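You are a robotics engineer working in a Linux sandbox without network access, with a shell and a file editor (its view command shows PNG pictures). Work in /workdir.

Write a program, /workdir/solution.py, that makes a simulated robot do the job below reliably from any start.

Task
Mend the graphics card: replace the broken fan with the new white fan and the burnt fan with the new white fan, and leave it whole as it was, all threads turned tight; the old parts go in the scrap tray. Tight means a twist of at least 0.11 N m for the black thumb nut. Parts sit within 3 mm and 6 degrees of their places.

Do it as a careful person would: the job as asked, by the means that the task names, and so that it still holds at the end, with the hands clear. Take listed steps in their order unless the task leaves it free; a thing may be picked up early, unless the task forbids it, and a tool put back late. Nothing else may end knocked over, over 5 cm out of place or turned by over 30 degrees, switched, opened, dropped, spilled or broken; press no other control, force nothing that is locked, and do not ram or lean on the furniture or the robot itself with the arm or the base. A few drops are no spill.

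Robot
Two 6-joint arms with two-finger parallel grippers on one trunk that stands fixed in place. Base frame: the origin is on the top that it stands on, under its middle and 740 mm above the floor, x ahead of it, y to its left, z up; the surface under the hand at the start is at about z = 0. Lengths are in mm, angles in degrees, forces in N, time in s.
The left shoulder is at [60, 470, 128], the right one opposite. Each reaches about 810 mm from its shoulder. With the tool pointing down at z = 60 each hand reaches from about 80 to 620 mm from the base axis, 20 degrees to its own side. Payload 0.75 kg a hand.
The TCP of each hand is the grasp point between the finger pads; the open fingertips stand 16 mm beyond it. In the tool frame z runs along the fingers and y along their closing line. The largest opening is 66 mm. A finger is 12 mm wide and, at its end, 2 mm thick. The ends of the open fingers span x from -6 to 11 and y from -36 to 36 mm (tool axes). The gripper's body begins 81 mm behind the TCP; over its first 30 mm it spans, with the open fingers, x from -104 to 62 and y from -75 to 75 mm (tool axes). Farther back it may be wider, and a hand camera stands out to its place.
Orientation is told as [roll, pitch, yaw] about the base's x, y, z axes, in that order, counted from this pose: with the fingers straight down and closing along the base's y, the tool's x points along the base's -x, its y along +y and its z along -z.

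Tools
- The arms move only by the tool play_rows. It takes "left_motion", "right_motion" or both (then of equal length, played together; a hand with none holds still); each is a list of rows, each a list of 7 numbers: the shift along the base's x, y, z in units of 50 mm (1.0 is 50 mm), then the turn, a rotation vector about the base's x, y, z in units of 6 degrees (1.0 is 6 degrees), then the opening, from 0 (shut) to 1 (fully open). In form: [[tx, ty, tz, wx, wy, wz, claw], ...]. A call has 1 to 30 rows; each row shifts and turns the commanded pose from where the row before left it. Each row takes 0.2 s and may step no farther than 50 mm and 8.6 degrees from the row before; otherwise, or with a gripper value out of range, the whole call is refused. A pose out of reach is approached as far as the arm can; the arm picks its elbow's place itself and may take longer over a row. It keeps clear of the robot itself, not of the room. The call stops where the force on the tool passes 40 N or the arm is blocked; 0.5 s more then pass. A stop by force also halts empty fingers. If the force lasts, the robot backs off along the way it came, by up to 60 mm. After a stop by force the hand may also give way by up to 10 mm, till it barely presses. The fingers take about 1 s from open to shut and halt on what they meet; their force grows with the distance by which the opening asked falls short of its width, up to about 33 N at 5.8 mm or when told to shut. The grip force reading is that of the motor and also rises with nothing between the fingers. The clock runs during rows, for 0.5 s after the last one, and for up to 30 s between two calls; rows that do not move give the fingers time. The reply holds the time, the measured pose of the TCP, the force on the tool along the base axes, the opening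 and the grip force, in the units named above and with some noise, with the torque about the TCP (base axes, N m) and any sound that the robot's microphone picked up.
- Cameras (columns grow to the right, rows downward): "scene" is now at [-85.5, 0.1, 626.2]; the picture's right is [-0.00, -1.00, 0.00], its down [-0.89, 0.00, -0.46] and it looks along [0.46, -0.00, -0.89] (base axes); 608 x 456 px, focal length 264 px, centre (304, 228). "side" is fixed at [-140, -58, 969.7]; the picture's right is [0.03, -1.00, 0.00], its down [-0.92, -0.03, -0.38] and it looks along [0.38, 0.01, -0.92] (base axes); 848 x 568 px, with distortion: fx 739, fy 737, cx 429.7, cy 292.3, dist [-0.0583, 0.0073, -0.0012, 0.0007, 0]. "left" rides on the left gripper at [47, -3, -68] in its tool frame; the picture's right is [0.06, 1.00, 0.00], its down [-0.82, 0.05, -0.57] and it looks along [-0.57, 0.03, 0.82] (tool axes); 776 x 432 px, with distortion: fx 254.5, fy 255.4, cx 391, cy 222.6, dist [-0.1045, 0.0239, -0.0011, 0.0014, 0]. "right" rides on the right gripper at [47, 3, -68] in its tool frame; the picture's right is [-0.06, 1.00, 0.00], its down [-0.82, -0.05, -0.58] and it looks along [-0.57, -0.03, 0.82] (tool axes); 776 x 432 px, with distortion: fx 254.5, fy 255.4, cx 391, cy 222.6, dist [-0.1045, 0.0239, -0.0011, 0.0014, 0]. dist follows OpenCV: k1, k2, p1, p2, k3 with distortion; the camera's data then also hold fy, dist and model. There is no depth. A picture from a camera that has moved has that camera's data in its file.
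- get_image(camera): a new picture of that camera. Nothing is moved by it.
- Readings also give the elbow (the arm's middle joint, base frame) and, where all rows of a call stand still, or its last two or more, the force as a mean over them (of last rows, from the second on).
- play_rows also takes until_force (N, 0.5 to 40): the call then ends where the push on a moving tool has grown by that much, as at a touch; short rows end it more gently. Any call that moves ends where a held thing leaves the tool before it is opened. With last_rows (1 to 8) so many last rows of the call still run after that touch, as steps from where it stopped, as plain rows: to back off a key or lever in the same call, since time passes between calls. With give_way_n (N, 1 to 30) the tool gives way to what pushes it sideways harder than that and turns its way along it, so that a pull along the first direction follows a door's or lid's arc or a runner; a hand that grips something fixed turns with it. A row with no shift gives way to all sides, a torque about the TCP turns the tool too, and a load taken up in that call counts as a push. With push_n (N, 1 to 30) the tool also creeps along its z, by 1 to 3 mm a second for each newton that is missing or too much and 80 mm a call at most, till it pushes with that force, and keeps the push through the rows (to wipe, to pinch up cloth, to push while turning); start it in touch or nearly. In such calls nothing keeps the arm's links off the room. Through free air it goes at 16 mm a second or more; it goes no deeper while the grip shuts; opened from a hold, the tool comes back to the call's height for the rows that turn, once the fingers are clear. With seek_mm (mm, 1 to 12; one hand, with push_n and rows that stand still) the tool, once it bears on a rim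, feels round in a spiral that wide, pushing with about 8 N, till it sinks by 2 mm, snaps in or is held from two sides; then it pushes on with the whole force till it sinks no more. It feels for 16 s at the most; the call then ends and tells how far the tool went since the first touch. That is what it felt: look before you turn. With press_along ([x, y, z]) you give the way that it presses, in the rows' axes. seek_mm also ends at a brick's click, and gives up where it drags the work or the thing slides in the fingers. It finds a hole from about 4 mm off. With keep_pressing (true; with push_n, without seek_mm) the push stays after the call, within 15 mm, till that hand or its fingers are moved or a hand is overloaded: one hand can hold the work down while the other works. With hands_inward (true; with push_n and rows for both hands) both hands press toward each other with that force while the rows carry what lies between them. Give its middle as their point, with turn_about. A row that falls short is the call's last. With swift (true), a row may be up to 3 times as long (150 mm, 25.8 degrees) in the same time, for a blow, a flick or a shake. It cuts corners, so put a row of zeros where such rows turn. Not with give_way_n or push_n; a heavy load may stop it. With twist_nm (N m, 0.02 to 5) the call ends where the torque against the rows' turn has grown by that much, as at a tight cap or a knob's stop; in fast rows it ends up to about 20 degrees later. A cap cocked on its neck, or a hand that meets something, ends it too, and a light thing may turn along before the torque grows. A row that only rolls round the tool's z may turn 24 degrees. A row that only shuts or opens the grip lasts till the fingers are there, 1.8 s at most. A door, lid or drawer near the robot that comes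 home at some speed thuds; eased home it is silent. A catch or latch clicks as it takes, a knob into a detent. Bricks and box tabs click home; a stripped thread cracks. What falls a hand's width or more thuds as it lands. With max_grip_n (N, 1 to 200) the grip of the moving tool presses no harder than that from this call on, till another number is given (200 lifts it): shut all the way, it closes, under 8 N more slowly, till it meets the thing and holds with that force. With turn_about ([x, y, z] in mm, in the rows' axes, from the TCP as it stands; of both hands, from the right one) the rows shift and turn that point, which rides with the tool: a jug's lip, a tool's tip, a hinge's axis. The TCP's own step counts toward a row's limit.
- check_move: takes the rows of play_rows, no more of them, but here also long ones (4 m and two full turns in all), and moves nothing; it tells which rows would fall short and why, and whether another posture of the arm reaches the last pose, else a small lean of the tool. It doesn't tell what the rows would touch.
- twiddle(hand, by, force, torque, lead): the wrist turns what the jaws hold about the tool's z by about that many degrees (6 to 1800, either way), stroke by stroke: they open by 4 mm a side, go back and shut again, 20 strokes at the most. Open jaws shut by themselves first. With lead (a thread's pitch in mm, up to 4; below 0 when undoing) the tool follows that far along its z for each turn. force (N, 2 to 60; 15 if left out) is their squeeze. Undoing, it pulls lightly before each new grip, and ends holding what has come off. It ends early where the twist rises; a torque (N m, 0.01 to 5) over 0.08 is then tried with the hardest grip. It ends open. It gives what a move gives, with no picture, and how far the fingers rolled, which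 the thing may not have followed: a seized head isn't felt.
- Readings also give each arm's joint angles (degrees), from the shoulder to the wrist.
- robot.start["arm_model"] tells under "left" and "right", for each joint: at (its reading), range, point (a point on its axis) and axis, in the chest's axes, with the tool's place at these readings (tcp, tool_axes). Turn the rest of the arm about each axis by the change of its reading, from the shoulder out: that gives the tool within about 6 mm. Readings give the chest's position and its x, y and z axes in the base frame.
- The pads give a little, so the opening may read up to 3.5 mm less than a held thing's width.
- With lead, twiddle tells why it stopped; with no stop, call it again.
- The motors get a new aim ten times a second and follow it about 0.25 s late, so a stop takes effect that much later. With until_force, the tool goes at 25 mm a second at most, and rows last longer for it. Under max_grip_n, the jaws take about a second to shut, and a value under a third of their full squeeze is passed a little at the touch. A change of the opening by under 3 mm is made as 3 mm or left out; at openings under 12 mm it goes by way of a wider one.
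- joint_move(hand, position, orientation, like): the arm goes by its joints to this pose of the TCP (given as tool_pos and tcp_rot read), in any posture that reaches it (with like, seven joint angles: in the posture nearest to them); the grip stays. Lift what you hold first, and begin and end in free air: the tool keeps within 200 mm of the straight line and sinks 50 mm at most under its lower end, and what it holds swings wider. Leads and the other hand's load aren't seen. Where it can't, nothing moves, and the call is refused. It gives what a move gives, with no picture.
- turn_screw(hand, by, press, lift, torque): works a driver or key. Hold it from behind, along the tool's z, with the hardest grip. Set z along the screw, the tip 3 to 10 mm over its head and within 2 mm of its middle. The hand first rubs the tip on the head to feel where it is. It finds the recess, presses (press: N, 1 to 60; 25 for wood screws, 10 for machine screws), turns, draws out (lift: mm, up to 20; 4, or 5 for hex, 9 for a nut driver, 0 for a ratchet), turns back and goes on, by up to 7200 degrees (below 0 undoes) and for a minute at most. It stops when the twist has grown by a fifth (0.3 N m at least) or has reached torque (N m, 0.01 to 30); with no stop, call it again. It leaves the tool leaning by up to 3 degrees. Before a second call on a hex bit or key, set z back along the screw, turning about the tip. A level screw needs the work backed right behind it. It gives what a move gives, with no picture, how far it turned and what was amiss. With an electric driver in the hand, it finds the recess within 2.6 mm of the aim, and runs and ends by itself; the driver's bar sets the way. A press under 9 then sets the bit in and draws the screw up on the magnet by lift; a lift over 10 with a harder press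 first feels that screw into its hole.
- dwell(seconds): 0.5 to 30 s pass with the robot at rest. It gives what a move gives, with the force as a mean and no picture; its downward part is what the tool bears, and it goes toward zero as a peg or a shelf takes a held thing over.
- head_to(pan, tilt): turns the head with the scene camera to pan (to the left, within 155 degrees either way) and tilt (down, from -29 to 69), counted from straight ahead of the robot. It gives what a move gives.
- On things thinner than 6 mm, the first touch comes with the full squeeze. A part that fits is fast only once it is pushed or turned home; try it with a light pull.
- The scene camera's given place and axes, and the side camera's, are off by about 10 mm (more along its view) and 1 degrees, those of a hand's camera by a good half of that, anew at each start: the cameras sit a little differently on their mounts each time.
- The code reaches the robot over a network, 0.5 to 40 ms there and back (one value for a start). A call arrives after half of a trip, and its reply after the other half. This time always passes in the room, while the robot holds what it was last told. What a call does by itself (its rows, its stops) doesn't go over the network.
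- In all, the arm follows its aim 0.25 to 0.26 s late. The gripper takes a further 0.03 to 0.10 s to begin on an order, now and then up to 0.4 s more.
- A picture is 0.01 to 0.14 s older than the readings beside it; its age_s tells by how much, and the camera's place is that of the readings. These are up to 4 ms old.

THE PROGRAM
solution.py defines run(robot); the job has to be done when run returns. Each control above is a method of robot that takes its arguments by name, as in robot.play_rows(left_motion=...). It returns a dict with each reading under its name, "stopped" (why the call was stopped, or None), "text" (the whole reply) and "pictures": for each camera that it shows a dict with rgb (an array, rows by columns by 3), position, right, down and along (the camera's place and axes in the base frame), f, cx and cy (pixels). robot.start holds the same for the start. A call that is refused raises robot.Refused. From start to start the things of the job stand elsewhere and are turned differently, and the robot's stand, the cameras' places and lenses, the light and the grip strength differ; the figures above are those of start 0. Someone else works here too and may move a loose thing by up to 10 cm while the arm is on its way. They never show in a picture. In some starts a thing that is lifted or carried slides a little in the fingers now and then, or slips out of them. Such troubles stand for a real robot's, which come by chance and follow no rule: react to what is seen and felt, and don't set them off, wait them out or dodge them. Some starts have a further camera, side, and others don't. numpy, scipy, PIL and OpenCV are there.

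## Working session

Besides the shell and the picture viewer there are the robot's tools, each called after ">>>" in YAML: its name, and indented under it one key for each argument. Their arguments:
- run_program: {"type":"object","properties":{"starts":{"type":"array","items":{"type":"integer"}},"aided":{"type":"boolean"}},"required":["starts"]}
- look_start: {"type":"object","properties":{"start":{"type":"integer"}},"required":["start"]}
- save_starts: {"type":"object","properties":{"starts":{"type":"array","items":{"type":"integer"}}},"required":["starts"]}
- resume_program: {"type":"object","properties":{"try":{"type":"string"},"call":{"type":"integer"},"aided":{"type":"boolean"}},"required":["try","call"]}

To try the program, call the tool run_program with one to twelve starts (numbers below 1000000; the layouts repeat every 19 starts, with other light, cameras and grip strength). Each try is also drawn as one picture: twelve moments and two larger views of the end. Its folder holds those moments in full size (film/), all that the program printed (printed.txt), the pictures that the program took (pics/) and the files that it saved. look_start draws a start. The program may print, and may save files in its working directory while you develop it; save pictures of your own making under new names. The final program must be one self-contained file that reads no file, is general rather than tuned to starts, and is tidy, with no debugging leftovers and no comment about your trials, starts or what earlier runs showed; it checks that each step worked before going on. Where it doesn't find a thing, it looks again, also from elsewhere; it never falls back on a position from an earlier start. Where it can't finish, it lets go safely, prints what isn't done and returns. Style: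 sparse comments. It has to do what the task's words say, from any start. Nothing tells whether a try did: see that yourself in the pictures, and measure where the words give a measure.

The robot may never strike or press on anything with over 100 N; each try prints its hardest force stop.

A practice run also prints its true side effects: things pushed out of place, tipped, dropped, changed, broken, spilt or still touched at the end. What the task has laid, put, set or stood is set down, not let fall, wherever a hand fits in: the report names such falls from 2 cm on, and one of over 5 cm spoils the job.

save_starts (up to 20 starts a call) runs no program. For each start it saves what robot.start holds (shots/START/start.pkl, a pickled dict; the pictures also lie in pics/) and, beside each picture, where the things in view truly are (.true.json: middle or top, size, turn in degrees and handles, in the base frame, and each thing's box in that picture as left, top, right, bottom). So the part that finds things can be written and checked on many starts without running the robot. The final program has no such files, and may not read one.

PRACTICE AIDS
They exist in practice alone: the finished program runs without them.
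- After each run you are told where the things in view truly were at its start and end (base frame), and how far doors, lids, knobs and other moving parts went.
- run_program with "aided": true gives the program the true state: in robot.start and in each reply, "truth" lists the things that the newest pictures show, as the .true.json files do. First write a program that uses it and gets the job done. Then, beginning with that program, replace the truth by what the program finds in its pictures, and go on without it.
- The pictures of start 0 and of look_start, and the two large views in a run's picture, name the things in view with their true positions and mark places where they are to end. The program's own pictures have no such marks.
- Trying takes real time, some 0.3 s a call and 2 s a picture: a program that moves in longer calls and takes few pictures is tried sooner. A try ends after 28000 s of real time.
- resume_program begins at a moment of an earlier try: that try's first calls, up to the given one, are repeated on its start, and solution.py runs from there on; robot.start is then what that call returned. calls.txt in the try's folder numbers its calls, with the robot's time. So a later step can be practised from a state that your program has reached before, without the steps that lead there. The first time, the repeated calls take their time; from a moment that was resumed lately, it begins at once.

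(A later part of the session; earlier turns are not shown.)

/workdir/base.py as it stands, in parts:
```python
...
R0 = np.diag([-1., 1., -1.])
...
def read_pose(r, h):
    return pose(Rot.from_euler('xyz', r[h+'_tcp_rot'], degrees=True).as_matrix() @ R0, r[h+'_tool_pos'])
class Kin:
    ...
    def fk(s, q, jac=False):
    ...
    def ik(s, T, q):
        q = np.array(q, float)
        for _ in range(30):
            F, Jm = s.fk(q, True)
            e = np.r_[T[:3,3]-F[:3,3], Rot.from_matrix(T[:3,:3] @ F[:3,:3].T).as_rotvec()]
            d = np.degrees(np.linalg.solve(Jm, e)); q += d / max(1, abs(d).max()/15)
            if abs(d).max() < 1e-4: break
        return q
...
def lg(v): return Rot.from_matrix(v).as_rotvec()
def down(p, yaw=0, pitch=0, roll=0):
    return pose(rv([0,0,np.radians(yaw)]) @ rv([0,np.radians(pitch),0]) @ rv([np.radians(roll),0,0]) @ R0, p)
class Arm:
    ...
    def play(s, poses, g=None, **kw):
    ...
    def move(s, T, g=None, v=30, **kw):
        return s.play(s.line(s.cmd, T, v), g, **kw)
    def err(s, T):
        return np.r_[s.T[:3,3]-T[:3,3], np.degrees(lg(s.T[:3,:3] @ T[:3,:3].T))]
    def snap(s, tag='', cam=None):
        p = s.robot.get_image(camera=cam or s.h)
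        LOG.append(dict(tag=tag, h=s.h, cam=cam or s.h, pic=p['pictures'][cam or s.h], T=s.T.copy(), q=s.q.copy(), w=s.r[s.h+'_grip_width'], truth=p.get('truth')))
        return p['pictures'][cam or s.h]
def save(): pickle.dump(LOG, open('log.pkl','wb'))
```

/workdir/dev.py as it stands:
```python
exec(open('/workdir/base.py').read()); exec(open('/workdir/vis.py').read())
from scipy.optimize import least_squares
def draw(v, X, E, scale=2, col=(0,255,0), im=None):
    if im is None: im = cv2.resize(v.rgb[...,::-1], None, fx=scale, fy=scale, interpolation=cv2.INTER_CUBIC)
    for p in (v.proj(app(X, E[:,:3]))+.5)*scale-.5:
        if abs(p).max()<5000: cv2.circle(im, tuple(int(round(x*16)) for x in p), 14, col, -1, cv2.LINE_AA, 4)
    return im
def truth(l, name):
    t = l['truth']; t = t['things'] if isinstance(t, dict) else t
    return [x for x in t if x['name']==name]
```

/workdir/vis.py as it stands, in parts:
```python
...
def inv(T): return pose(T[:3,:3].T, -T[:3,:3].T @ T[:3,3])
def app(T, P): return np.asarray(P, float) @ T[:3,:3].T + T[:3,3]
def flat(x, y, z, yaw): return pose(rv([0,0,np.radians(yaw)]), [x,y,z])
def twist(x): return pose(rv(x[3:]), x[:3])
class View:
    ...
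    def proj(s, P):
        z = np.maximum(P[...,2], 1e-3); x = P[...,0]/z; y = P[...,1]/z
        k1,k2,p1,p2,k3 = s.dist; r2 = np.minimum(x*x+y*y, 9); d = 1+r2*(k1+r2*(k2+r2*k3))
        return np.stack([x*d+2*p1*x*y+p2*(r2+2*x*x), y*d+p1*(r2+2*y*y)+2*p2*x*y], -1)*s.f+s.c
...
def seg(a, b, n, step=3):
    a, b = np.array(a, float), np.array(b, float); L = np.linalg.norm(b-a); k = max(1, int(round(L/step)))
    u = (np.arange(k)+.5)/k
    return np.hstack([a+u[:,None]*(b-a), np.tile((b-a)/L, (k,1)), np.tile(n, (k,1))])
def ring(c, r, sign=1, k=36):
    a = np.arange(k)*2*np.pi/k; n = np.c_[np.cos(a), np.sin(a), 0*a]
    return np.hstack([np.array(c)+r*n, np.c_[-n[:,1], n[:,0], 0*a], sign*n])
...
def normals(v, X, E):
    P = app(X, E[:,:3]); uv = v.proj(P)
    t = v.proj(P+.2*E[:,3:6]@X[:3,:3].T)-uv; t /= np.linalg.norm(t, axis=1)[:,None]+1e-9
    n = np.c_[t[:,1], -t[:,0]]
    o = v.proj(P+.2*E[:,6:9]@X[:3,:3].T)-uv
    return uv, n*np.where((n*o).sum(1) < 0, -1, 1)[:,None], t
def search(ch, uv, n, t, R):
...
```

View /workdir/v/a.png

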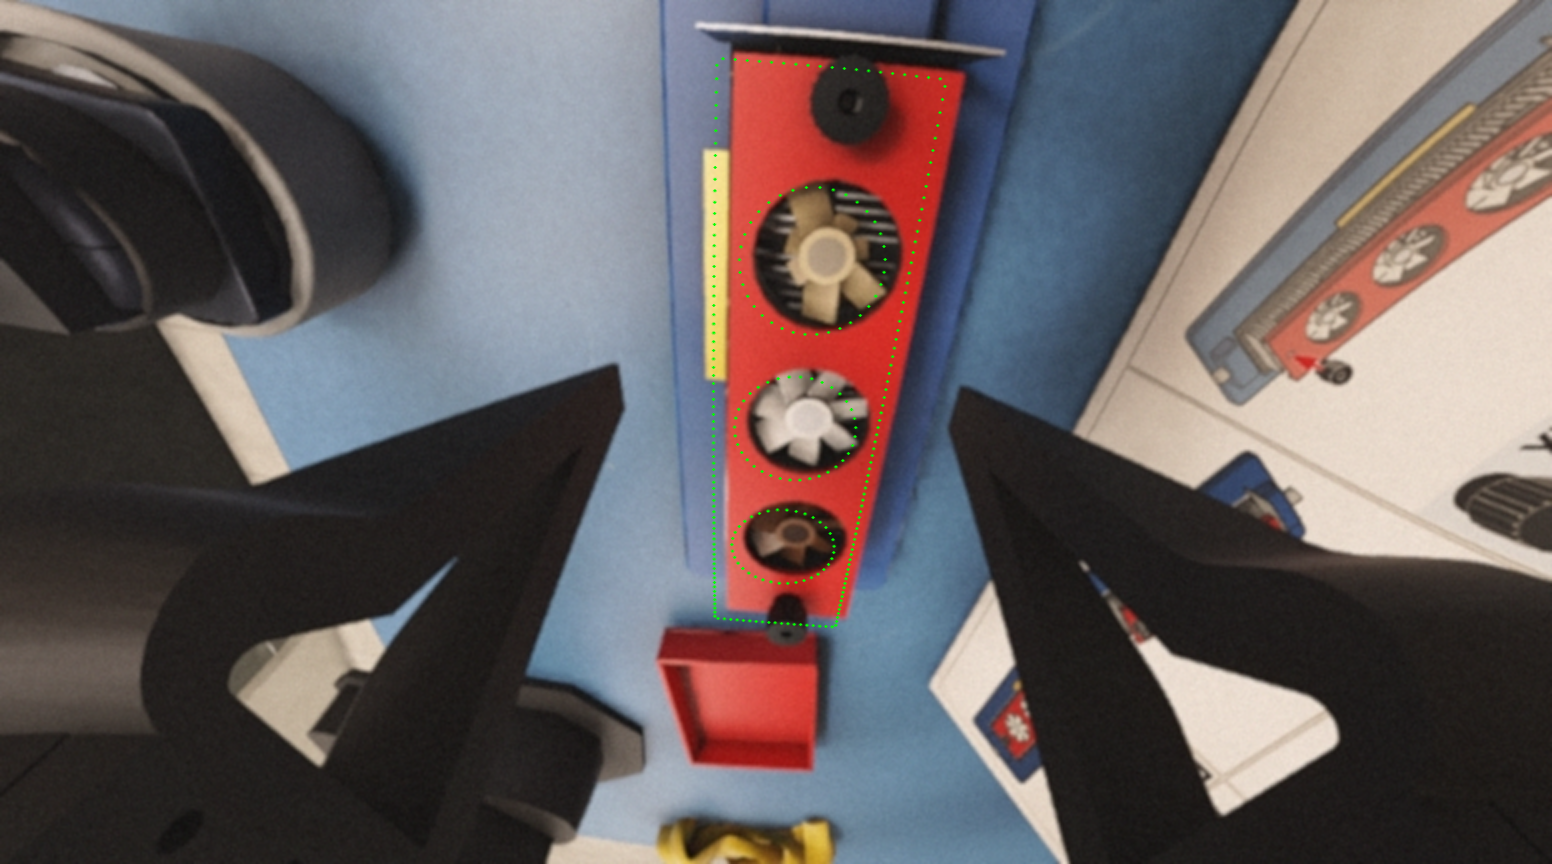

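View /workdir/v/b.png

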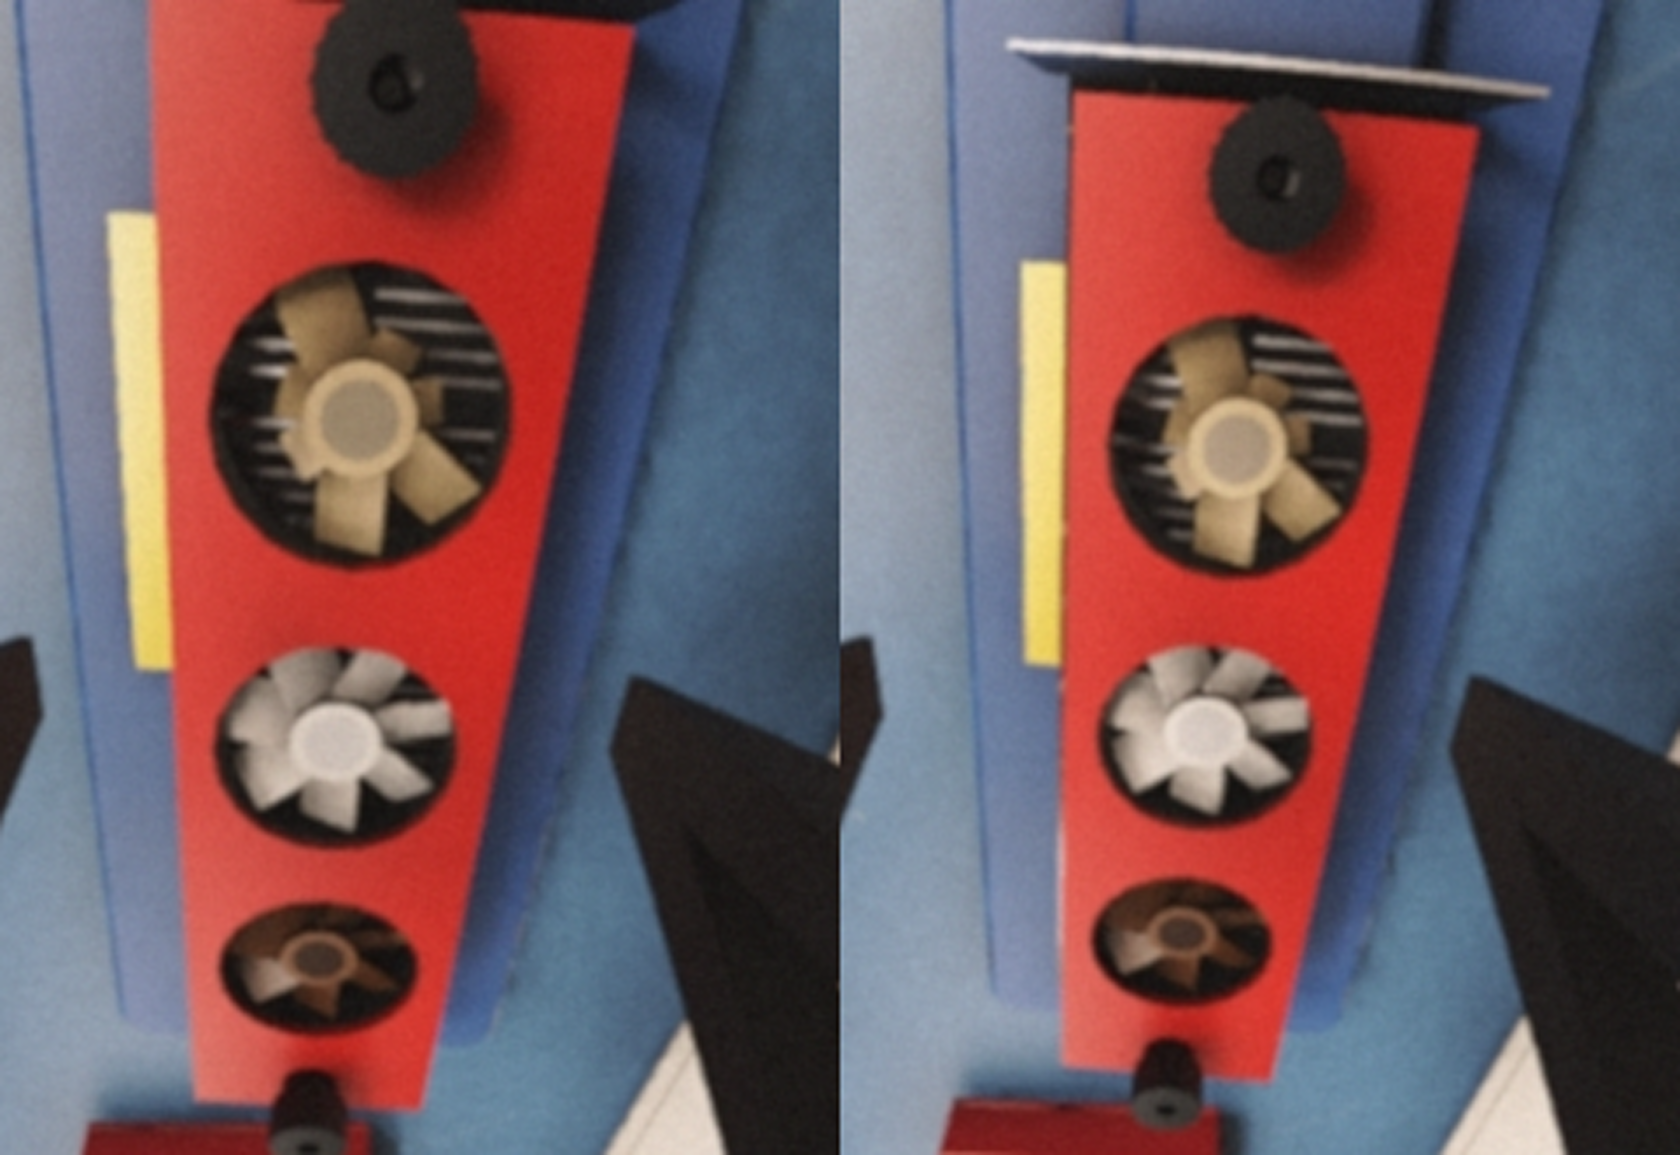

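```bash
cd /workdir; cat >> dev.py <<'EOF'
def shroud_edges(r=21.5,hl=108,hw=29,z=63,pitch=58):
    return np.vstack([seg([-100,-hw,z],[100,-hw,z],[0,-1,0]),seg([-100,hw,z],[100,hw,z],[0,1,0]),seg([-hl,-27,z],[-hl,27,z],[-1,0,0]),seg([hl,-27,z],[hl,27,z],[1,0,0])]+[ring([x,0,z],r,-1) for x in(-pitch,0,pitch)])
def redch(v): return v.im[...,0]-.5*(v.im[...,1]+v.im[...,2])
def fit_simple(v,X,E,ch,Rs=(14,8,4,2,2),thr=8):
    for R in Rs:
        uv,n,t=normals(v,X,E); d,g=search(ch,uv,n,t,R)
        ok=(g>thr)&(uv[:,0]>3)&(uv[:,0]<ch.shape[1]-3)&(uv[:,1]>3)&(uv[:,1]<ch.shape[0]-3); m=uv+n*d[:,None]
        f=lambda x:((v.proj(app(X@twist(x*[1,1,1,.01,.01,.01]),E[ok,:3]))-m[ok])*n[ok]).sum(1)
        o=least_squares(f,np.zeros(6),loss='cauchy',f_scale=max(.3,R/6)); X=X@twist(o.x*[1,1,1,.01,.01,.01])
    return X,ok,m,n,o.fun
def six(T): return np.r_[T[:3,3],np.degrees(lg(T[:3,:3]))]
EOF
python3 - <<'EOF'
exec(open('dev.py').read())
L=pickle.load(open('runs/003_start0/log.pkl','rb'))
C=flat(241,-37,0,-85)
D=[]
for l in L:
    v=View(l['pic']); X,ok,m,n,res=fit_simple(v,inv(v.T)@C,shroud_edges(),redch(v))
    M=inv(l['T'])@v.T
    Tt=C@inv(X)@inv(M)
    print(ok.sum(),'%.2f'%np.median(abs(res)),M[:3,3],'true-read',Tt[:3,3]-l['T'][:3,3],np.degrees(lg(Tt[:3,:3]@l['T'][:3,:3].T)))
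    D.append((v,X,ok,m,n))
def f(x):
    out=[]
    for i,(v,X,ok,m,n) in enumerate(D):
        v.f=np.array([254.5,255.4])*x[3]
        E=shroud_edges(x[0],x[1],x[2]); out.append(((v.proj(app(X@twist(x[4+6*i:10+6*i]*[1,1,1,.01,.01,.01]),E[ok,:3]))-m[ok])*n[ok]).sum(1))
    return np.concatenate(out)
o=least_squares(f,np.r_[21.5,108,29,1,np.zeros(6*len(D))],loss='cauchy',f_scale=.3); print(np.round(o.x[:4],4).tolist(),np.median(abs(o.fun)))
EOF
```

```text
270 0.20 [ 47.26  -3.64 -70.16] true-read [-3.05 -0.27  0.72] [-1.46  0.9  -0.22]
270 0.18 [ 47.04  -3.3  -70.08] true-read [-3.24 -0.25  0.76] [-1.39  0.95 -0.22]
258 0.23 [ 46.92  -3.36 -70.18] true-read [-3.33 -0.1   1.12] [-1.42  0.91 -0.17]
211 0.19 [ 46.83  -3.22 -70.29] true-read [-3.39  0.04  1.13] [-1.44  0.91 -0.2 ]
144 0.22 [ 46.93  -3.24 -70.48] true-read [-1.85  0.24  0.98] [-1.59  1.86 -0.37]
270 0.23 [ 47.02  -3.34 -70.58] true-read [-3.19 -0.14  0.73] [-1.39  0.99 -0.18]
254 0.15 [ 47.11  -3.3  -70.26] true-read [-3.88 -0.81  0.97] [-1.23  0.65 -0.24]
269 0.18 [ 47.13  -3.09 -69.98] true-read [-2.5   0.22  1.14] [-1.62  1.62 -0.31]
258 0.16 [ 46.7   -2.87 -70.26] true-read [-4.12 -0.46  0.9 ] [-1.26  0.63 -0.25]
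253 0.16 [ 47.12  -3.24 -70.49] true-read [-3.51 -0.75  0.69] [-1.32  1.01 -0.26]
250 0.16 [ 47.01  -3.23 -70.25] true-read [-4.47 -0.64  0.77] [-1.28  0.25 -0.25]
269 0.20 [ 47.07  -3.01 -70.54] true-read [-3.03 -0.09  0.85] [-1.51  1.38 -0.29]
254 0.17 [ 46.87  -3.24 -70.23] true-read [-3.84 -0.58  0.79] [-1.31  0.77 -0.29]
258 0.17 [ 47.22  -3.34 -70.17] true-read [-3.42 -0.7   0.81] [-1.48  0.89 -0.31]
255 0.17 [ 46.93  -3.27 -70.17] true-read [-3.95 -0.31  0.49] [-1.43  0.55 -0.29]
255 0.13 [ 47.04  -3.47 -70.35] true-read [-3.87 -0.67  0.8 ] [-1.3   0.48 -0.27]
254 0.12 [ 46.95  -3.21 -70.27] true-read [-3.81 -0.59  0.74] [-1.29  0.64 -0.28]
255 0.15 [ 47.14  -3.17 -69.89] true-read [-3.83 -0.67  1.02] [-1.29  0.6  -0.27]
[21.8981, 108.1803, 29.2291, 0.9944] 0.14688869062272245
```

```bash
cd /workdir; python3 - <<'EOF'
exec(open('dev.py').read())
rows={'left':[],'right':[]}
for s in range(19):
    st=pickle.load(open(f'shots/{s}/start.pkl','rb'))
    o=[]
    for h in ('left','right'):
        v=View(st['pictures'][h]); M=inv(read_pose(st,h))@v.T
        o+=[M[:3,3],np.degrees(lg(M[:3,:3])),v.f,v.c]
        c=v.rgb[165:235,280:510,::-1].copy(); cv2.putText(c,f'{s}{h[0]}',(90,20),0,.6,(0,255,0),2); rows[h].append(c)
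    print(s,*o)
a=rows['left']+rows['right']+[rows['left'][0]*0]*2
cv2.imwrite('v/a.png',cv2.resize(np.vstack([np.hstack(a[i:i+4]) for i in range(0,40,4)]),None,fx=1.7,fy=1.7))
EOF
```

```text
0 [ 47.5   -2.84 -69.98] [-28.12 -26.48  83.57] [254.5 255.4] [391.  222.6] [ 47.85   3.06 -68.47] [-26.99 -28.55  90.17] [254.5 255.4] [391.  222.6]
1 [ 47.06  -3.12 -70.01] [-28.02 -26.51  83.58] [254.5 255.4] [391.  222.6] [ 47.52   2.31 -68.58] [-26.78 -28.57  90.11] [254.5 255.4] [391.  222.6]
2 [ 47.47  -2.54 -70.39] [-28.21 -26.35  83.67] [254.5 255.4] [391.  222.6] [ 47.78   3.53 -68.62] [-26.96 -28.35  90.29] [254.5 255.4] [391.  222.6]
3 [ 47.25  -2.43 -70.48] [-28.07 -26.49  83.67] [254.5 255.4] [391.  222.6] [ 46.92   3.69 -68.49] [-26.96 -28.57  90.24] [254.5 255.4] [391.  222.6]
4 [ 47.09  -2.95 -69.59] [-28.14 -26.46  83.67] [254.5 255.4] [391.  222.6] [ 47.5    2.52 -68.8 ] [-26.91 -28.61  90.24] [254.5 255.4] [391.  222.6]
5 [ 47.18  -2.78 -70.03] [-28.05 -26.44  83.56] [254.5 255.4] [391.  222.6] [ 47.25   3.6  -68.57] [-26.86 -28.56  90.18] [254.5 255.4] [391.  222.6]
6 [ 47.17  -2.34 -69.93] [-28.09 -26.53  83.58] [254.5 255.4] [391.  222.6] [ 46.85   3.34 -68.49] [-26.89 -28.62  90.14] [254.5 255.4] [391.  222.6]
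7 [ 47.3   -2.93 -69.78] [-28.03 -26.49  83.58] [254.5 255.4] [391.  222.6] [ 47.71   3.04 -68.6 ] [-26.81 -28.6   90.13] [254.5 255.4] [391.  222.6]
8 [ 47.02  -2.87 -69.72] [-28.   -26.51  83.64] [254.5 255.4] [391.  222.6] [ 46.82   1.84 -68.62] [-26.79 -28.53  90.17] [254.5 255.4] [391.  222.6]
9 [ 46.81  -2.55 -70.48] [-27.92 -26.36  83.65] [254.5 255.4] [391.  222.6] [ 46.3    3.4  -68.63] [-26.82 -28.47  90.21] [254.5 255.4] [391.  222.6]
10 [ 47.48  -2.66 -70.23] [-28.11 -26.53  83.57] [254.5 255.4] [391.  222.6] [ 47.93   2.98 -68.6 ] [-26.92 -28.58  90.2 ] [254.5 255.4] [391.  222.6]
11 [ 47.51  -2.8  -70.07] [-28.08 -26.39  83.75] [254.5 255.4] [391.  222.6] [ 47.44   3.46 -68.71] [-26.89 -28.52  90.28] [254.5 255.4] [391.  222.6]
12 [ 46.74  -2.84 -70.09] [-28.08 -26.37  83.59] [254.5 255.4] [391.  222.6] [ 46.24   2.34 -68.51] [-26.84 -28.47  90.13] [254.5 255.4] [391.  222.6]
13 [ 47.05  -2.25 -70.21] [-28.05 -26.36  83.62] [254.5 255.4] [391.  222.6] [ 46.73   3.58 -68.6 ] [-26.9  -28.5   90.26] [254.5 255.4] [391.  222.6]
14 [ 47.38  -2.9  -70.03] [-28.13 -26.28  83.59] [254.5 255.4] [391.  222.6] [ 48.03   2.45 -68.35] [-26.93 -28.29  90.16] [254.5 255.4] [391.  222.6]
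15 [ 47.26  -3.2  -69.82] [-28.18 -26.44  83.62] [254.5 255.4] [391.  222.6] [ 47.56   2.31 -68.59] [-26.97 -28.49  90.24] [254.5 255.4] [391.  222.6]
16 [ 46.42  -2.68 -68.43] [-28.13 -26.39  83.61] [254.5 255.4] [391.  222.6] [ 47.76   3.32 -68.66] [-26.81 -28.46  90.16] [254.5 255.4] [391.  222.6]
17 [ 47.37  -2.56 -70.29] [-28.12 -26.52  83.54] [254.5 255.4] [391.  222.6] [ 47.09   3.65 -68.48] [-26.88 -28.53  90.18] [254.5 255.4] [391.  222.6]
18 [ 47.29  -3.02 -70.52] [-28.21 -26.51  83.67] [254.5 255.4] [391.  222.6] [ 47.96   2.42 -68.55] [-26.92 -28.57  90.22] [254.5 255.4] [391.  222.6]
```

View /workdir/v/a.png

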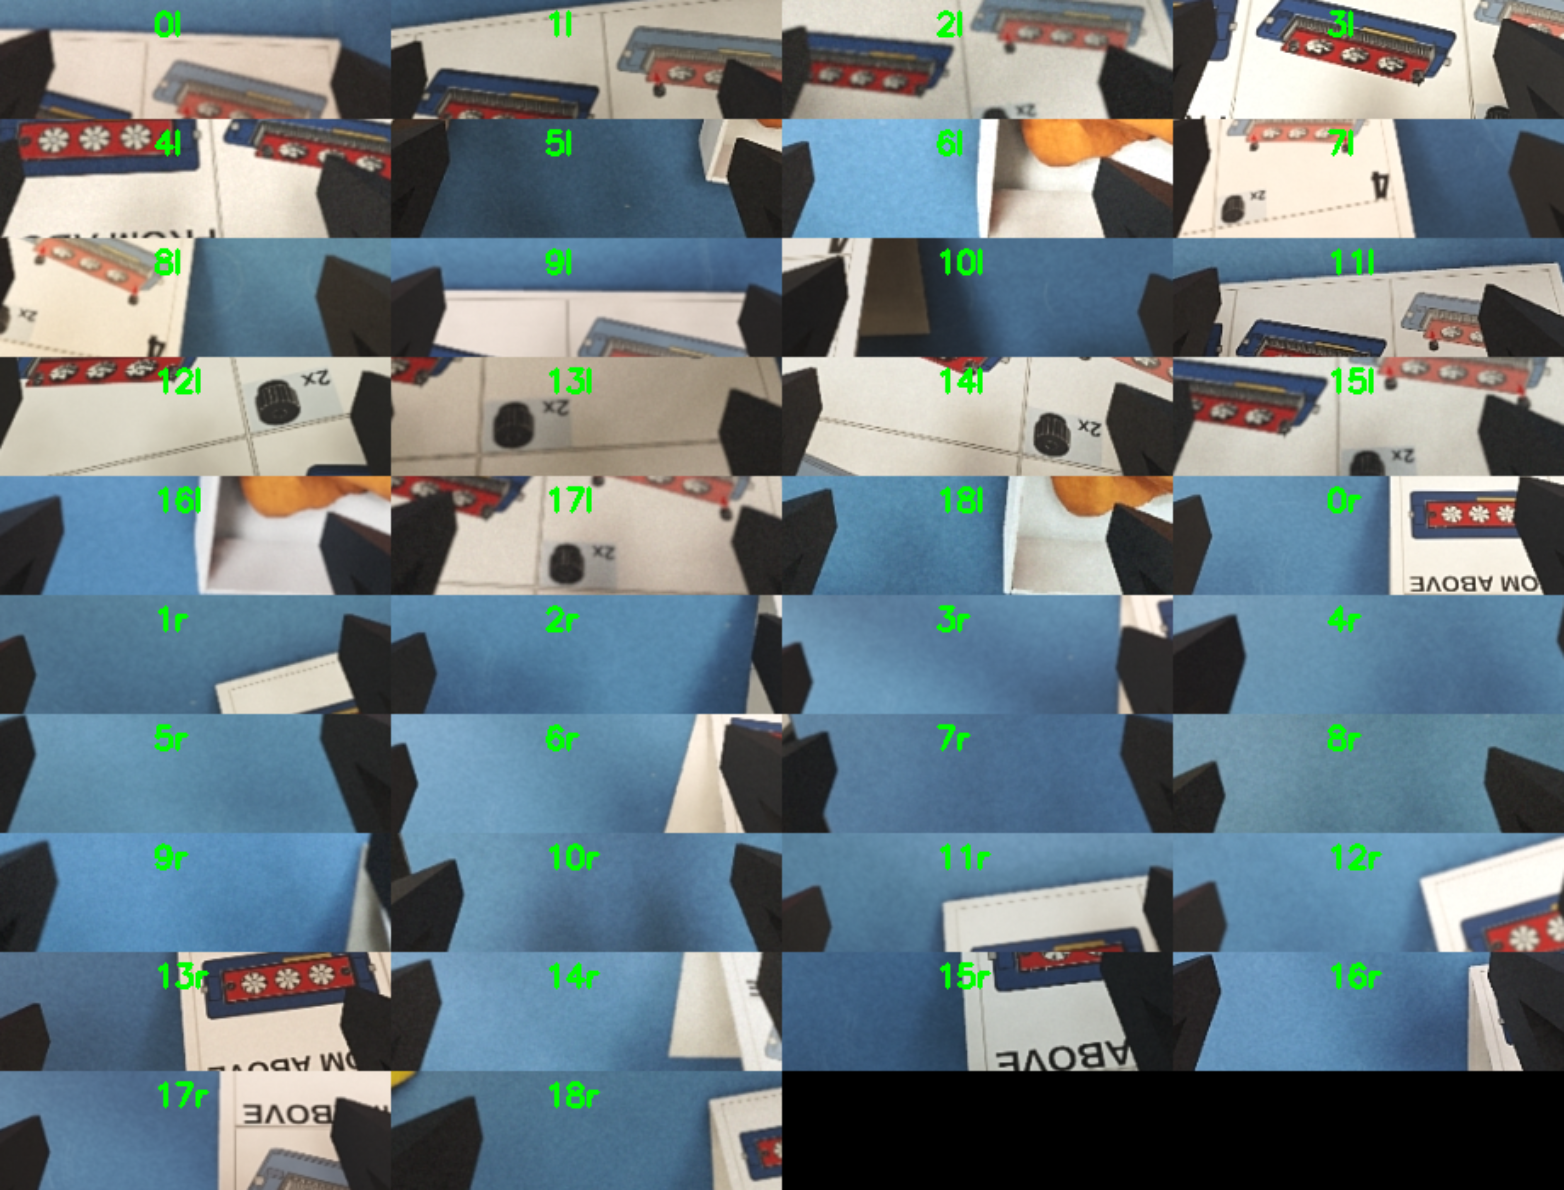

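```bash
cd /workdir; cat base.py > solution.py; cat >> solution.py <<'EOF'
def settle(a, T, tol=.35, n=8):
    log=[]
    for it in range(n):
        e = a.err(T); log.append(e[:3])
        F, Jm = a.kin.fk(a.q, True)
        dq = np.degrees(np.linalg.solve(Jm, -np.r_[e[:3], np.radians(e[3:])]))
        dq[3:] *= abs(dq[3:]) > .5
        dq[:3] = np.degrees(np.linalg.solve(Jm[:3,:3], -e[:3]-Jm[:3,3:]@np.radians(dq[3:])))
        dq[:3] *= abs(np.radians(dq[:3]))*np.linalg.norm(Jm[:3,:3],axis=0) > tol
        if not dq.any(): break
        u = a.kin.ik(a.cmd, a.q); q0=a.q.copy()
        u = np.where(dq>0, a.q+dq+a.hi, np.where(dq<0, a.q+dq+a.lo, a.q+(a.hi+a.lo)/2))
        a.play([a.kin.fk(u)]*2)
        b = u-a.q
        print('      want',dq,'got',a.q-q0,'b',b)
        a.hi = np.where(dq>0, b, a.hi); a.lo = np.where(dq<0, b, a.lo)
    print('settle', it, a.err(T), 'lo', a.lo, 'hi', a.hi)
def run(robot):
    A = {h: Arm(robot, h) for h in ('left','right')}
    for h, sg in (('right',-1),('left',1)):
        a = A[h]
        a.cmd[:3,:3] = R0
        a.move(down([300, sg*300, 260]))
        T = down([310, sg*(330 if sg<0 else 300), 110], 0, 30) 
        a.move(T)
        for g in (1, .75, .5, .27, 0, 1):
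            a.play([a.cmd]*5, g); a.snap('fing')
        a.move(down([280, sg*280, 200]))
        a.move(down([241, -37, 150], -85*sg))
        u = a.kin.ik(a.cmd, a.q)
        for d in (0, 30, 60, 90, 120, 150,180):
            a.move(a.kin.fk(u+[0,0,0,0,0,d])); a.snap('roll')
        if h=='right':
            a.move(down([280, sg*330, 230]))
    a.lo = -np.array([.25,.6,.5,.2,.2,.3]); a.hi = -a.lo
    rng = np.random.default_rng(0)
    T = down(np.array([235, 0, 125]), -85); a.move(T)
    for i in range(8):
        T = down(np.array([235, 0, 125])+rng.uniform(-5,5,3), -85)
        settle(a, T); a.snap('settle')
    save()
EOF
```

```text
(no output)
```

>>> run_program:
  starts: [0]

```text
start 0: the program crashed; ended at 66 s after 64 calls; force stops 0; side effects: none; picture: runs/004_start0/film.png
truly, at the start (base frame, mm): clamped graphics card middle [241.0, -37.0, 36.0], turned -85.0 degrees; white fan middle [219.0, 310.0, 10.0], turned -85.0 degrees; white fan middle [241.0, -37.0, 54.0], turned -85.0 degrees; white fan middle [239.0, 243.0, 10.0], turned -173.0 degrees; red shroud middle [241.0, -37.0, 59.0], turned -85.0 degrees; black thumb nut middle [232.0, 62.0, 72.0], turned -85.0 degrees; black thumb nut middle [250.0, -135.0, 72.0], turned -85.0 degrees; broken fan middle [236.0, 21.0, 54.0], turned -85.0 degrees; burnt fan middle [246.0, -95.0, 54.0], turned -85.0 degrees; vga scrap top [248.0, -337.0, 4.0], turned -79.0 degrees; graphics card leaflet middle [475.0, -76.0, 133.0], turned -89.0 degrees; scrap tray middle [248.0, -337.0, 14.0], turned -79.0 degrees; spares tray middle [223.0, 268.0, 6.0], turned -85.0 degrees
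truly, at the end (base frame, mm): clamped graphics card middle [241.0, -37.0, 36.0], turned -85.0 degrees; white fan middle [219.0, 310.0, 10.0], turned -85.0 degrees; white fan middle [241.0, -37.0, 54.0], turned -85.0 degrees; white fan middle [239.0, 243.0, 10.0], turned -173.0 degrees; red shroud middle [241.0, -37.0, 59.0], turned -85.0 degrees; black thumb nut middle [232.0, 62.0, 72.0], turned -85.0 degrees; black thumb nut middle [250.0, -135.0, 72.0], turned -85.0 degrees; broken fan middle [236.0, 21.0, 54.0], turned -85.0 degrees; burnt fan middle [246.0, -95.0, 54.0], turned -85.0 degrees; vga scrap top [248.0, -337.0, 4.0], turned -79.0 degrees; graphics card leaflet middle [475.0, -76.0, 133.0], turned -89.0 degrees; scrap tray middle [248.0, -337.0, 14.0], turned -79.0 degrees; spares tray middle [223.0, 268.0, 6.0], turned -85.0 degrees; yellow cloth middle [293.0, -687.0, 18.0], its own corners [[178.0, -702.0, 2.0], [280.0, -682.0, 1.0], [345.0, -609.0, 6.0], [255.0, -739.0, 2.0]], 22% lying open
STOPPED stopped in row 12 (right hand): the arm was blocked (hand on the other arm); the commanded pose is now the measured one
      want [  1.46 -10.27  21.69   2.21 -15.95 167.02] got [-1.97 -4.8   9.59  4.96 -7.29 -0.91] b [  3.68  -6.07  12.6   -2.56  -8.86 168.22]
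Traceback (most recent call last):
  File "solution.py", line 107, in run
    settle(a, T); a.snap('settle')
    ~~~~~~^^^^^^
  File "solution.py", line 80, in settle
    a.play([a.kin.fk(u)]*2)
    ~~~~~~^^^^^^^^^^^^^^^^^
  File "solution.py", line 51, in play
    r = s.take(s.robot.play_rows(**{s.h+'_motion': rows[i:i+30]}, **kw))
               ~~~~~~~~~~~~~~~~~^^^^^^^^^^^^^^^^^^^^^^^^^^^^^^^^^^^^^^^
Refused: row 1 steps farther than a row can; nothing moved
```

```bash
cd /workdir; d=$(ls -d runs/* | tail -1); head -40 $d/printed.txt
```

```text
STOPPED stopped in row 12 (right hand): the arm was blocked (hand on the other arm); the commanded pose is now the measured one
      want [  1.46 -10.27  21.69   2.21 -15.95 167.02] got [-1.97 -4.8   9.59  4.96 -7.29 -0.91] b [  3.68  -6.07  12.6   -2.56  -8.86 168.22]
Traceback (most recent call last):
  File "solution.py", line 107, in run
    settle(a, T); a.snap('settle')
    ~~~~~~^^^^^^
  File "solution.py", line 80, in settle
    a.play([a.kin.fk(u)]*2)
    ~~~~~~^^^^^^^^^^^^^^^^^
  File "solution.py", line 51, in play
    r = s.take(s.robot.play_rows(**{s.h+'_motion': rows[i:i+30]}, **kw))
               ~~~~~~~~~~~~~~~~~^^^^^^^^^^^^^^^^^^^^^^^^^^^^^^^^^^^^^^^
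Refused: row 1 steps farther than a row can; nothing moved
```

```bash
cd /workdir; python3 - <<'EOF'
s=open('solution.py').read()
s=s.replace("def run(robot):\n","def run(robot):\n    try: main(robot)\n    finally: save()\ndef main(robot):\n")
s=s.replace("    for h, sg in (('right',-1),('left',1)):","    A['left'].move(down([290,330,240]))\n    for h, sg in (('right',-1),('left',1)):")
s=s.replace("        a.cmd[:3,:3] = R0\n","")
s=s.replace("        if h=='right':","        a.move(a.kin.fk(u+[0,0,0,0,0,90]))\n        if h=='right':")
open('solution.py','w').write(s)
EOF
```

```text
(no output)
```

>>> run_program:
  starts: [0]
  aided: true

```text
start 0: the program ran to its end; ended at 134 s after 137 calls; force stops 0; side effects: none; picture: runs/005_start0/film.png
truly, at the start (base frame, mm): clamped graphics card middle [241.0, -37.0, 36.0], turned -85.0 degrees; white fan middle [219.0, 310.0, 10.0], turned -85.0 degrees; white fan middle [241.0, -37.0, 54.0], turned -85.0 degrees; white fan middle [239.0, 243.0, 10.0], turned -173.0 degrees; red shroud middle [241.0, -37.0, 59.0], turned -85.0 degrees; black thumb nut middle [232.0, 62.0, 72.0], turned -85.0 degrees; black thumb nut middle [250.0, -135.0, 72.0], turned -85.0 degrees; broken fan middle [236.0, 21.0, 54.0], turned -85.0 degrees; burnt fan middle [246.0, -95.0, 54.0], turned -85.0 degrees; vga scrap top [248.0, -337.0, 4.0], turned -79.0 degrees; graphics card leaflet middle [475.0, -76.0, 133.0], turned -89.0 degrees; scrap tray middle [248.0, -337.0, 14.0], turned -79.0 degrees; spares tray middle [223.0, 268.0, 6.0], turned -85.0 degrees
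truly, at the end (base frame, mm): clamped graphics card middle [241.0, -37.0, 36.0], turned -85.0 degrees; white fan middle [219.0, 310.0, 10.0], turned -85.0 degrees; white fan middle [241.0, -37.0, 54.0], turned -85.0 degrees; white fan middle [239.0, 243.0, 10.0], turned -173.0 degrees; red shroud middle [241.0, -37.0, 59.0], turned -85.0 degrees; black thumb nut middle [232.0, 62.0, 72.0], turned -85.0 degrees; black thumb nut middle [250.0, -135.0, 72.0], turned -85.0 degrees; broken fan middle [236.0, 21.0, 54.0], turned -85.0 degrees; burnt fan middle [246.0, -95.0, 54.0], turned -85.0 degrees; vga scrap top [248.0, -337.0, 4.0], turned -79.0 degrees; scrap tray middle [248.0, -337.0, 14.0], turned -79.0 degrees; graphics card leaflet middle [475.0, -76.0, 133.0], turned -89.0 degrees; spares tray middle [223.0, 268.0, 6.0], turned -85.0 degrees; yellow cloth middle [293.0, -687.0, 18.0], its own corners [[178.0, -702.0, 2.0], [280.0, -682.0, 1.0], [345.0, -609.0, 6.0], [255.0, -739.0, 2.0]], 22% lying open
.11 -1.2  -1.54  0.72]
settle 7 [-2.36 -1.43 -0.81 -0.43  0.26  0.2 ] lo [ 0.27 -1.59  0.89 -1.47 -2.05  0.34] hi [ 0.87 -0.21  1.5   0.2  -1.56  1.22]
      want [-0.27  1.09 -0.99 -0.    0.   -0.  ] got [-0.28  0.93 -0.5   0.95 -0.07 -0.01] b [ 0.28 -0.04  0.4  -1.58 -1.73  0.79]
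      want [ 0.17  0.13 -0.44 -1.35  0.   -0.  ] got [ 0.12  0.06 -0.26 -1.34 -0.25 -0.  ] b [ 0.92  0.02  0.22 -1.48 -1.55  0.78]
      want [ 0.04  0.28 -0.52 -0.    0.66 -0.  ] got [ 0.05  0.46 -1.02  0.7   1.06 -0.03] b [ 0.92 -0.16  0.72 -1.34 -1.95  0.82]
      want [-0.    0.    0.15 -0.71 -0.   -0.  ] got [ 0.    0.05  0.15 -0.47 -0.01  0.06] b [ 0.6  -0.92  1.5  -1.72 -1.99  0.73]
      want [-0.1 -0.   0.  -0.  -0.  -0. ] got [ 0.01  0.04 -0.11  0.54 -0.    0.05] b [ 0.17 -0.92  1.22 -1.3  -2.    0.73]
      want [-0.   -0.07  0.12 -0.78 -0.   -0.  ] got [ 0.   -0.02  0.01 -0.88  0.19  0.  ] b [ 0.54 -1.65  1.61 -1.61 -2.19  0.78]
      want [ 0.   -0.25  0.45  0.   -0.58 -0.  ] got [ 0.   -0.46  0.93  0.45 -0.97  0.25] b [ 0.54 -1.44  1.14 -1.15 -1.66  0.53]
      want [-0.16  0.   -0.14 -0.    0.   -0.58] got [-0.25  0.01 -0.37  0.73  0.36 -0.54] b [ 0.27 -0.81  0.95 -1.44 -2.16  0.3 ]
settle 7 [-1.7  -0.33  1.22 -0.49  0.96  0.4 ] lo [ 0.27 -1.44  0.95 -1.61 -1.66  0.3 ] hi [ 0.92 -0.16  1.14  0.2  -1.95  1.22]
      want [ 0.32 -0.63  0.09 -1.08  0.66  0.  ] got [ 0.44 -0.37  0.07 -1.35  0.66  0.  ] b [ 0.8  -1.71  1.16 -1.34 -1.95  0.76]
      want [-0.   -0.26  0.    0.    0.    0.  ] got [ 0.05 -0.29 -0.01  0.91  0.03  0.05] b [ 0.48 -1.68  1.07 -1.48 -1.83  0.71]
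      want [-0.17  0.    0.   -0.64 -0.   -0.  ] got [-0.12  0.   -0.07 -0.34  0.18  0.02] b [ 0.22 -0.92  1.12 -1.63 -1.98  0.75]
      want [-0.16  0.13 -0.07 -0.   -0.   -0.  ] got [-0.23  0.19  0.06  0.75  0.06 -0.01] b [ 0.29 -0.22  0.82 -1.47 -1.86  0.78]
      want [ 0.18 -0.   -0.19 -1.04 -0.   -0.  ] got [ 0.09  0.05 -0.22 -1.19 -0.04  0.02] b [ 0.89 -1.    0.85 -1.48 -1.76  0.75]
      want [ 0.15 -0.1   0.07  0.   -0.   -0.  ] got [ 0.14 -0.11 -0.01  0.61  0.18  0.07] b [ 0.91 -1.67  1.24 -1.25 -1.98  0.69]
      want [-0.23  0.1  -0.07 -0.   -0.   -0.  ] got [-0.01 -0.07  0.07  0.62 -0.35  0.12] b [ 0.07 -0.04  0.71 -1.26 -1.45  0.64]
      want [-0.   -0.    0.16 -1.07 -0.   -0.  ] got [-0.04 -0.    0.02 -0.88  0.17  0.05] b [ 0.53 -0.85  1.39 -1.68 -1.97  0.71]
settle 7 [-0.54 -0.21  0.73 -0.02  0.2   0.3 ] lo [ 0.07 -1.67  0.71 -1.68 -1.66  0.3 ] hi [ 0.91 -0.04  1.39  0.2  -1.95  1.22]
```

```bash
cd /workdir; d=$(ls -d runs/* | tail -1); head -30 $d/printed.txt
```

```text
      want [ 0.16 -0.89  1.08 -1.24 -2.08 -0.  ] got [-0.02 -0.08  0.39 -0.06 -0.51 -0.42] b [ 0.43 -1.41  1.19 -1.39 -1.77  0.42]
      want [ 0.18 -0.81  0.7  -1.18 -1.58  0.  ] got [-0.02 -0.53  0.36 -0.9  -1.43 -0.25] b [ 0.63 -1.69  1.53 -1.67 -1.91  0.25]
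      want [ 0.09 -0.19  0.21 -0.   -0.    0.63] got [ 0.01 -0.36  0.49  0.84  0.94  0.14] b [ 0.71 -1.53  1.25 -1.58 -1.8   0.8 ]
      want [ 0.19  0.08 -0.15 -1.12 -1.09  0.  ] got [-0.01  0.68 -1.11 -1.05 -1.01 -0.01] b [ 0.91  0.    0.46 -1.74 -1.99  0.26]
      want [ 0.17 -0.55  0.9  -0.   -0.    0.51] got [ 0.25 -0.41  0.62  0.47  1.06  0.31] b [ 0.82 -1.67  1.53 -1.25 -1.96  0.99]
      want [-0.05 -0.19  0.34 -0.56 -1.14  0.  ] got [-0.56 -0.19  0.33 -0.93 -0.92 -0.07] b [ 0.26 -1.68  1.54 -1.37 -2.21  0.42]
      want [ 0.66  0.11 -0.17  0.   -0.    0.  ] got [ 0.53  0.02  0.02  0.69  0.46 -0.04] b [ 0.94  0.09  0.26 -1.28 -1.46  0.39]
      want [-0.15 -0.   -0.   -0.   -0.68  0.  ] got [-0.27  0.09 -0.17  0.91 -0.91 -0.28] b [ 0.37 -0.88  1.07 -1.49 -1.98  0.63]
settle 7 [-1.47 -2.1  -0.11 -0.69  1.04 -0.21] lo [ 0.37 -1.68  0.26 -1.37 -1.98 -0.3 ] hi [0.94 0.09 1.54 0.2  0.2  0.99]
      want [ 0.68 -2.02  1.71 -1.24  0.57  1.04] got [ 0.73 -2.04  1.73 -1.08  2.38  1.27] b [ 0.9  -1.66  1.52 -1.52 -1.61  0.77]
      want [-0.09  0.06 -0.12 -0.   -1.73 -0.  ] got [-0.02  0.26 -0.42  0.71 -1.71 -0.11] b [ 0.3  -0.11  0.57 -1.37 -2.    0.34]
      want [-0.   -0.18  0.29 -0.85 -0.   -0.  ] got [ 0.03 -0.13  0.31 -0.91  0.1  -0.18] b [ 0.58 -1.71  1.5  -1.47 -1.91  0.41]
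      want [-0.    0.   -0.11  0.   -0.    0.  ] got [-0.03 -0.03 -0.3   0.81  0.03 -0.32] b [ 0.64 -0.88  0.75 -1.44 -1.83  0.55]
      want [-0.    0.04  0.17 -0.76 -0.    0.  ] got [ 0.02 -0.01  0.34 -0.91 -0.06  0.02] b [ 0.58 -0.06  1.33 -1.32 -1.75  0.22]
      want [ 0.    0.   -0.12  0.   -0.    0.  ] got [ 0.01  0.07 -0.07  0.76 -0.1  -0.18] b [ 0.6  -0.95  0.7  -1.32 -1.71  0.41]
      want [-0.   -0.09  0.   -0.61 -0.    0.54] got [ 0.01 -0.16 -0.05 -0.1   0.18  0.02] b [ 0.6  -1.64  1.06 -1.83 -1.98  1.28]
      want [-0.    0.15 -0.07 -0.51 -0.    0.51] got [-0.    0.1  -0.17 -0.95  0.12  0.99] b [ 0.61 -0.    0.8  -1.39 -1.93  0.8 ]
settle 7 [ 1.13  0.47  0.97  0.24 -0.38  0.4 ] lo [ 0.3  -1.64  0.8  -1.39 -2.   -0.3 ] hi [ 0.9  -0.    1.33  0.2  -1.61  0.8 ]
      want [-0.47  0.68 -0.24  0.   -0.54 -1.08] got [-0.35  0.93 -0.25  0.67 -0.5  -1.72] b [ 0.19 -0.25  0.8  -1.26 -2.04  0.34]
      want [-0.38 -0.22 -0.   -0.   -0.    0.64] got [-0.57 -0.27 -0.09  0.97 -0.09  0.22] b [ 0.38 -1.59  1.16 -1.56 -1.74  1.22]
      want [ 0.29  0.    0.12 -1.2   0.    0.  ] got [ 0.28 -0.02  0.01 -1.08  0.12  0.21] b [ 0.9  -0.9   1.44 -1.51 -1.95  0.57]
      want [-0.05  0.09  0.   -0.   -0.    0.  ] got [ 0.01  0.18 -0.07  0.72  0.3   0.04] b [ 0.32 -0.34  1.19 -1.38 -2.12  0.75]
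      want [-0.    0.06 -0.18 -0.84 -0.    0.  ] got [-0.04 -0.04 -0.11 -0.95  0.19 -0.04] b [ 0.65 -0.23  0.73 -1.4  -2.02  0.82]
      want [ 0.07 -0.08  0.23  0.   -0.54  0.  ] got [ 0.01 -0.01  0.01  0.72 -0.32  0.03] b [ 0.97 -1.66  1.65 -1.32 -2.26  0.75]
      want [ 0.    0.04  0.   -0.61 -0.    0.  ] got [ 0.03  0.03  0.25 -0.48 -0.42 -0.02] b [ 0.62 -0.22  0.94 -1.52 -1.52  0.8 ]
      want [-0.06 -0.2   0.14 -0.    0.    0.  ] got [-0.04 -0.11  0.2   0.58  0.07 -0.01] b [ 0.31 -1.76  1.6  -1.24 -2.01  0.79]
settle 7 [-2.17 -0.29 -1.14 -0.16  0.69 -0.1 ] lo [ 0.31 -1.76  0.73 -1.52 -2.26  0.34] hi [ 0.97 -0.22  1.6   0.2  -1.61  1.22]
      want [-0.35  0.22  0.44 -0.7  -0.75 -0.  ] got [-0.36  0.01  1.2  -0.53 -1.56 -0.  ] b [ 0.32 -0.    0.83 -1.7  -1.45  0.78]
      want [-0.06  0.22 -0.77 -0.    0.8  -0.  ] got [ 0.03  0.2  -0.47  0.67  0.87  0.05] b [ 0.22  0.02  0.44 -1.42 -1.68  0.73]
      want [-0.    0.05 -0.35 -0.85 -0.   -0.  ] got [-0.04  0.21 -0.59 -0.93  0.33 -0.03] b [ 0.64 -0.14  0.67 -1.62 -1.89  0.81]
```

```bash
cd /workdir; python3 - <<'EOF'
exec(open('dev.py').read())
L=pickle.load(open('runs/005_start0/log.pkl','rb'))
print([(i,l['h'][0],l['tag'],l['w']) for i,l in enumerate(L)])
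ims=[l['pic']['rgb'][...,::-1] for l in L]
cv2.imwrite('v/a.png',np.vstack([np.hstack([ims[0],ims[13]]),np.hstack([ims[2],ims[15]]),np.hstack([ims[4],ims[17]])]))
EOF
```

```text
[(0, 'r', 'fing', 66.0), (1, 'r', 'fing', 50.0), (2, 'r', 'fing', 33.0), (3, 'r', 'fing', 18.0), (4, 'r', 'fing', 0.0), (5, 'r', 'fing', 66.0), (6, 'r', 'roll', 66.0), (7, 'r', 'roll', 66.0), (8, 'r', 'roll', 66.0), (9, 'r', 'roll', 66.0), (10, 'r', 'roll', 66.0), (11, 'r', 'roll', 66.0), (12, 'r', 'roll', 66.0), (13, 'l', 'fing', 66.0), (14, 'l', 'fing', 50.0), (15, 'l', 'fing', 33.0), (16, 'l', 'fing', 18.0), (17, 'l', 'fing', 0.0), (18, 'l', 'fing', 66.0), (19, 'l', 'roll', 66.0), (20, 'l', 'roll', 66.0), (21, 'l', 'roll', 66.0), (22, 'l', 'roll', 66.0), (23, 'l', 'roll', 66.0), (24, 'l', 'roll', 66.0), (25, 'l', 'roll', 66.0), (26, 'l', 'settle', 66.0), (27, 'l', 'settle', 66.0), (28, 'l', 'settle', 66.0), (29, 'l', 'settle', 66.0), (30, 'l', 'settle', 66.0), (31, 'l', 'settle', 66.0), (32, 'l', 'settle', 66.0), (33, 'l', 'settle', 66.0)]
```

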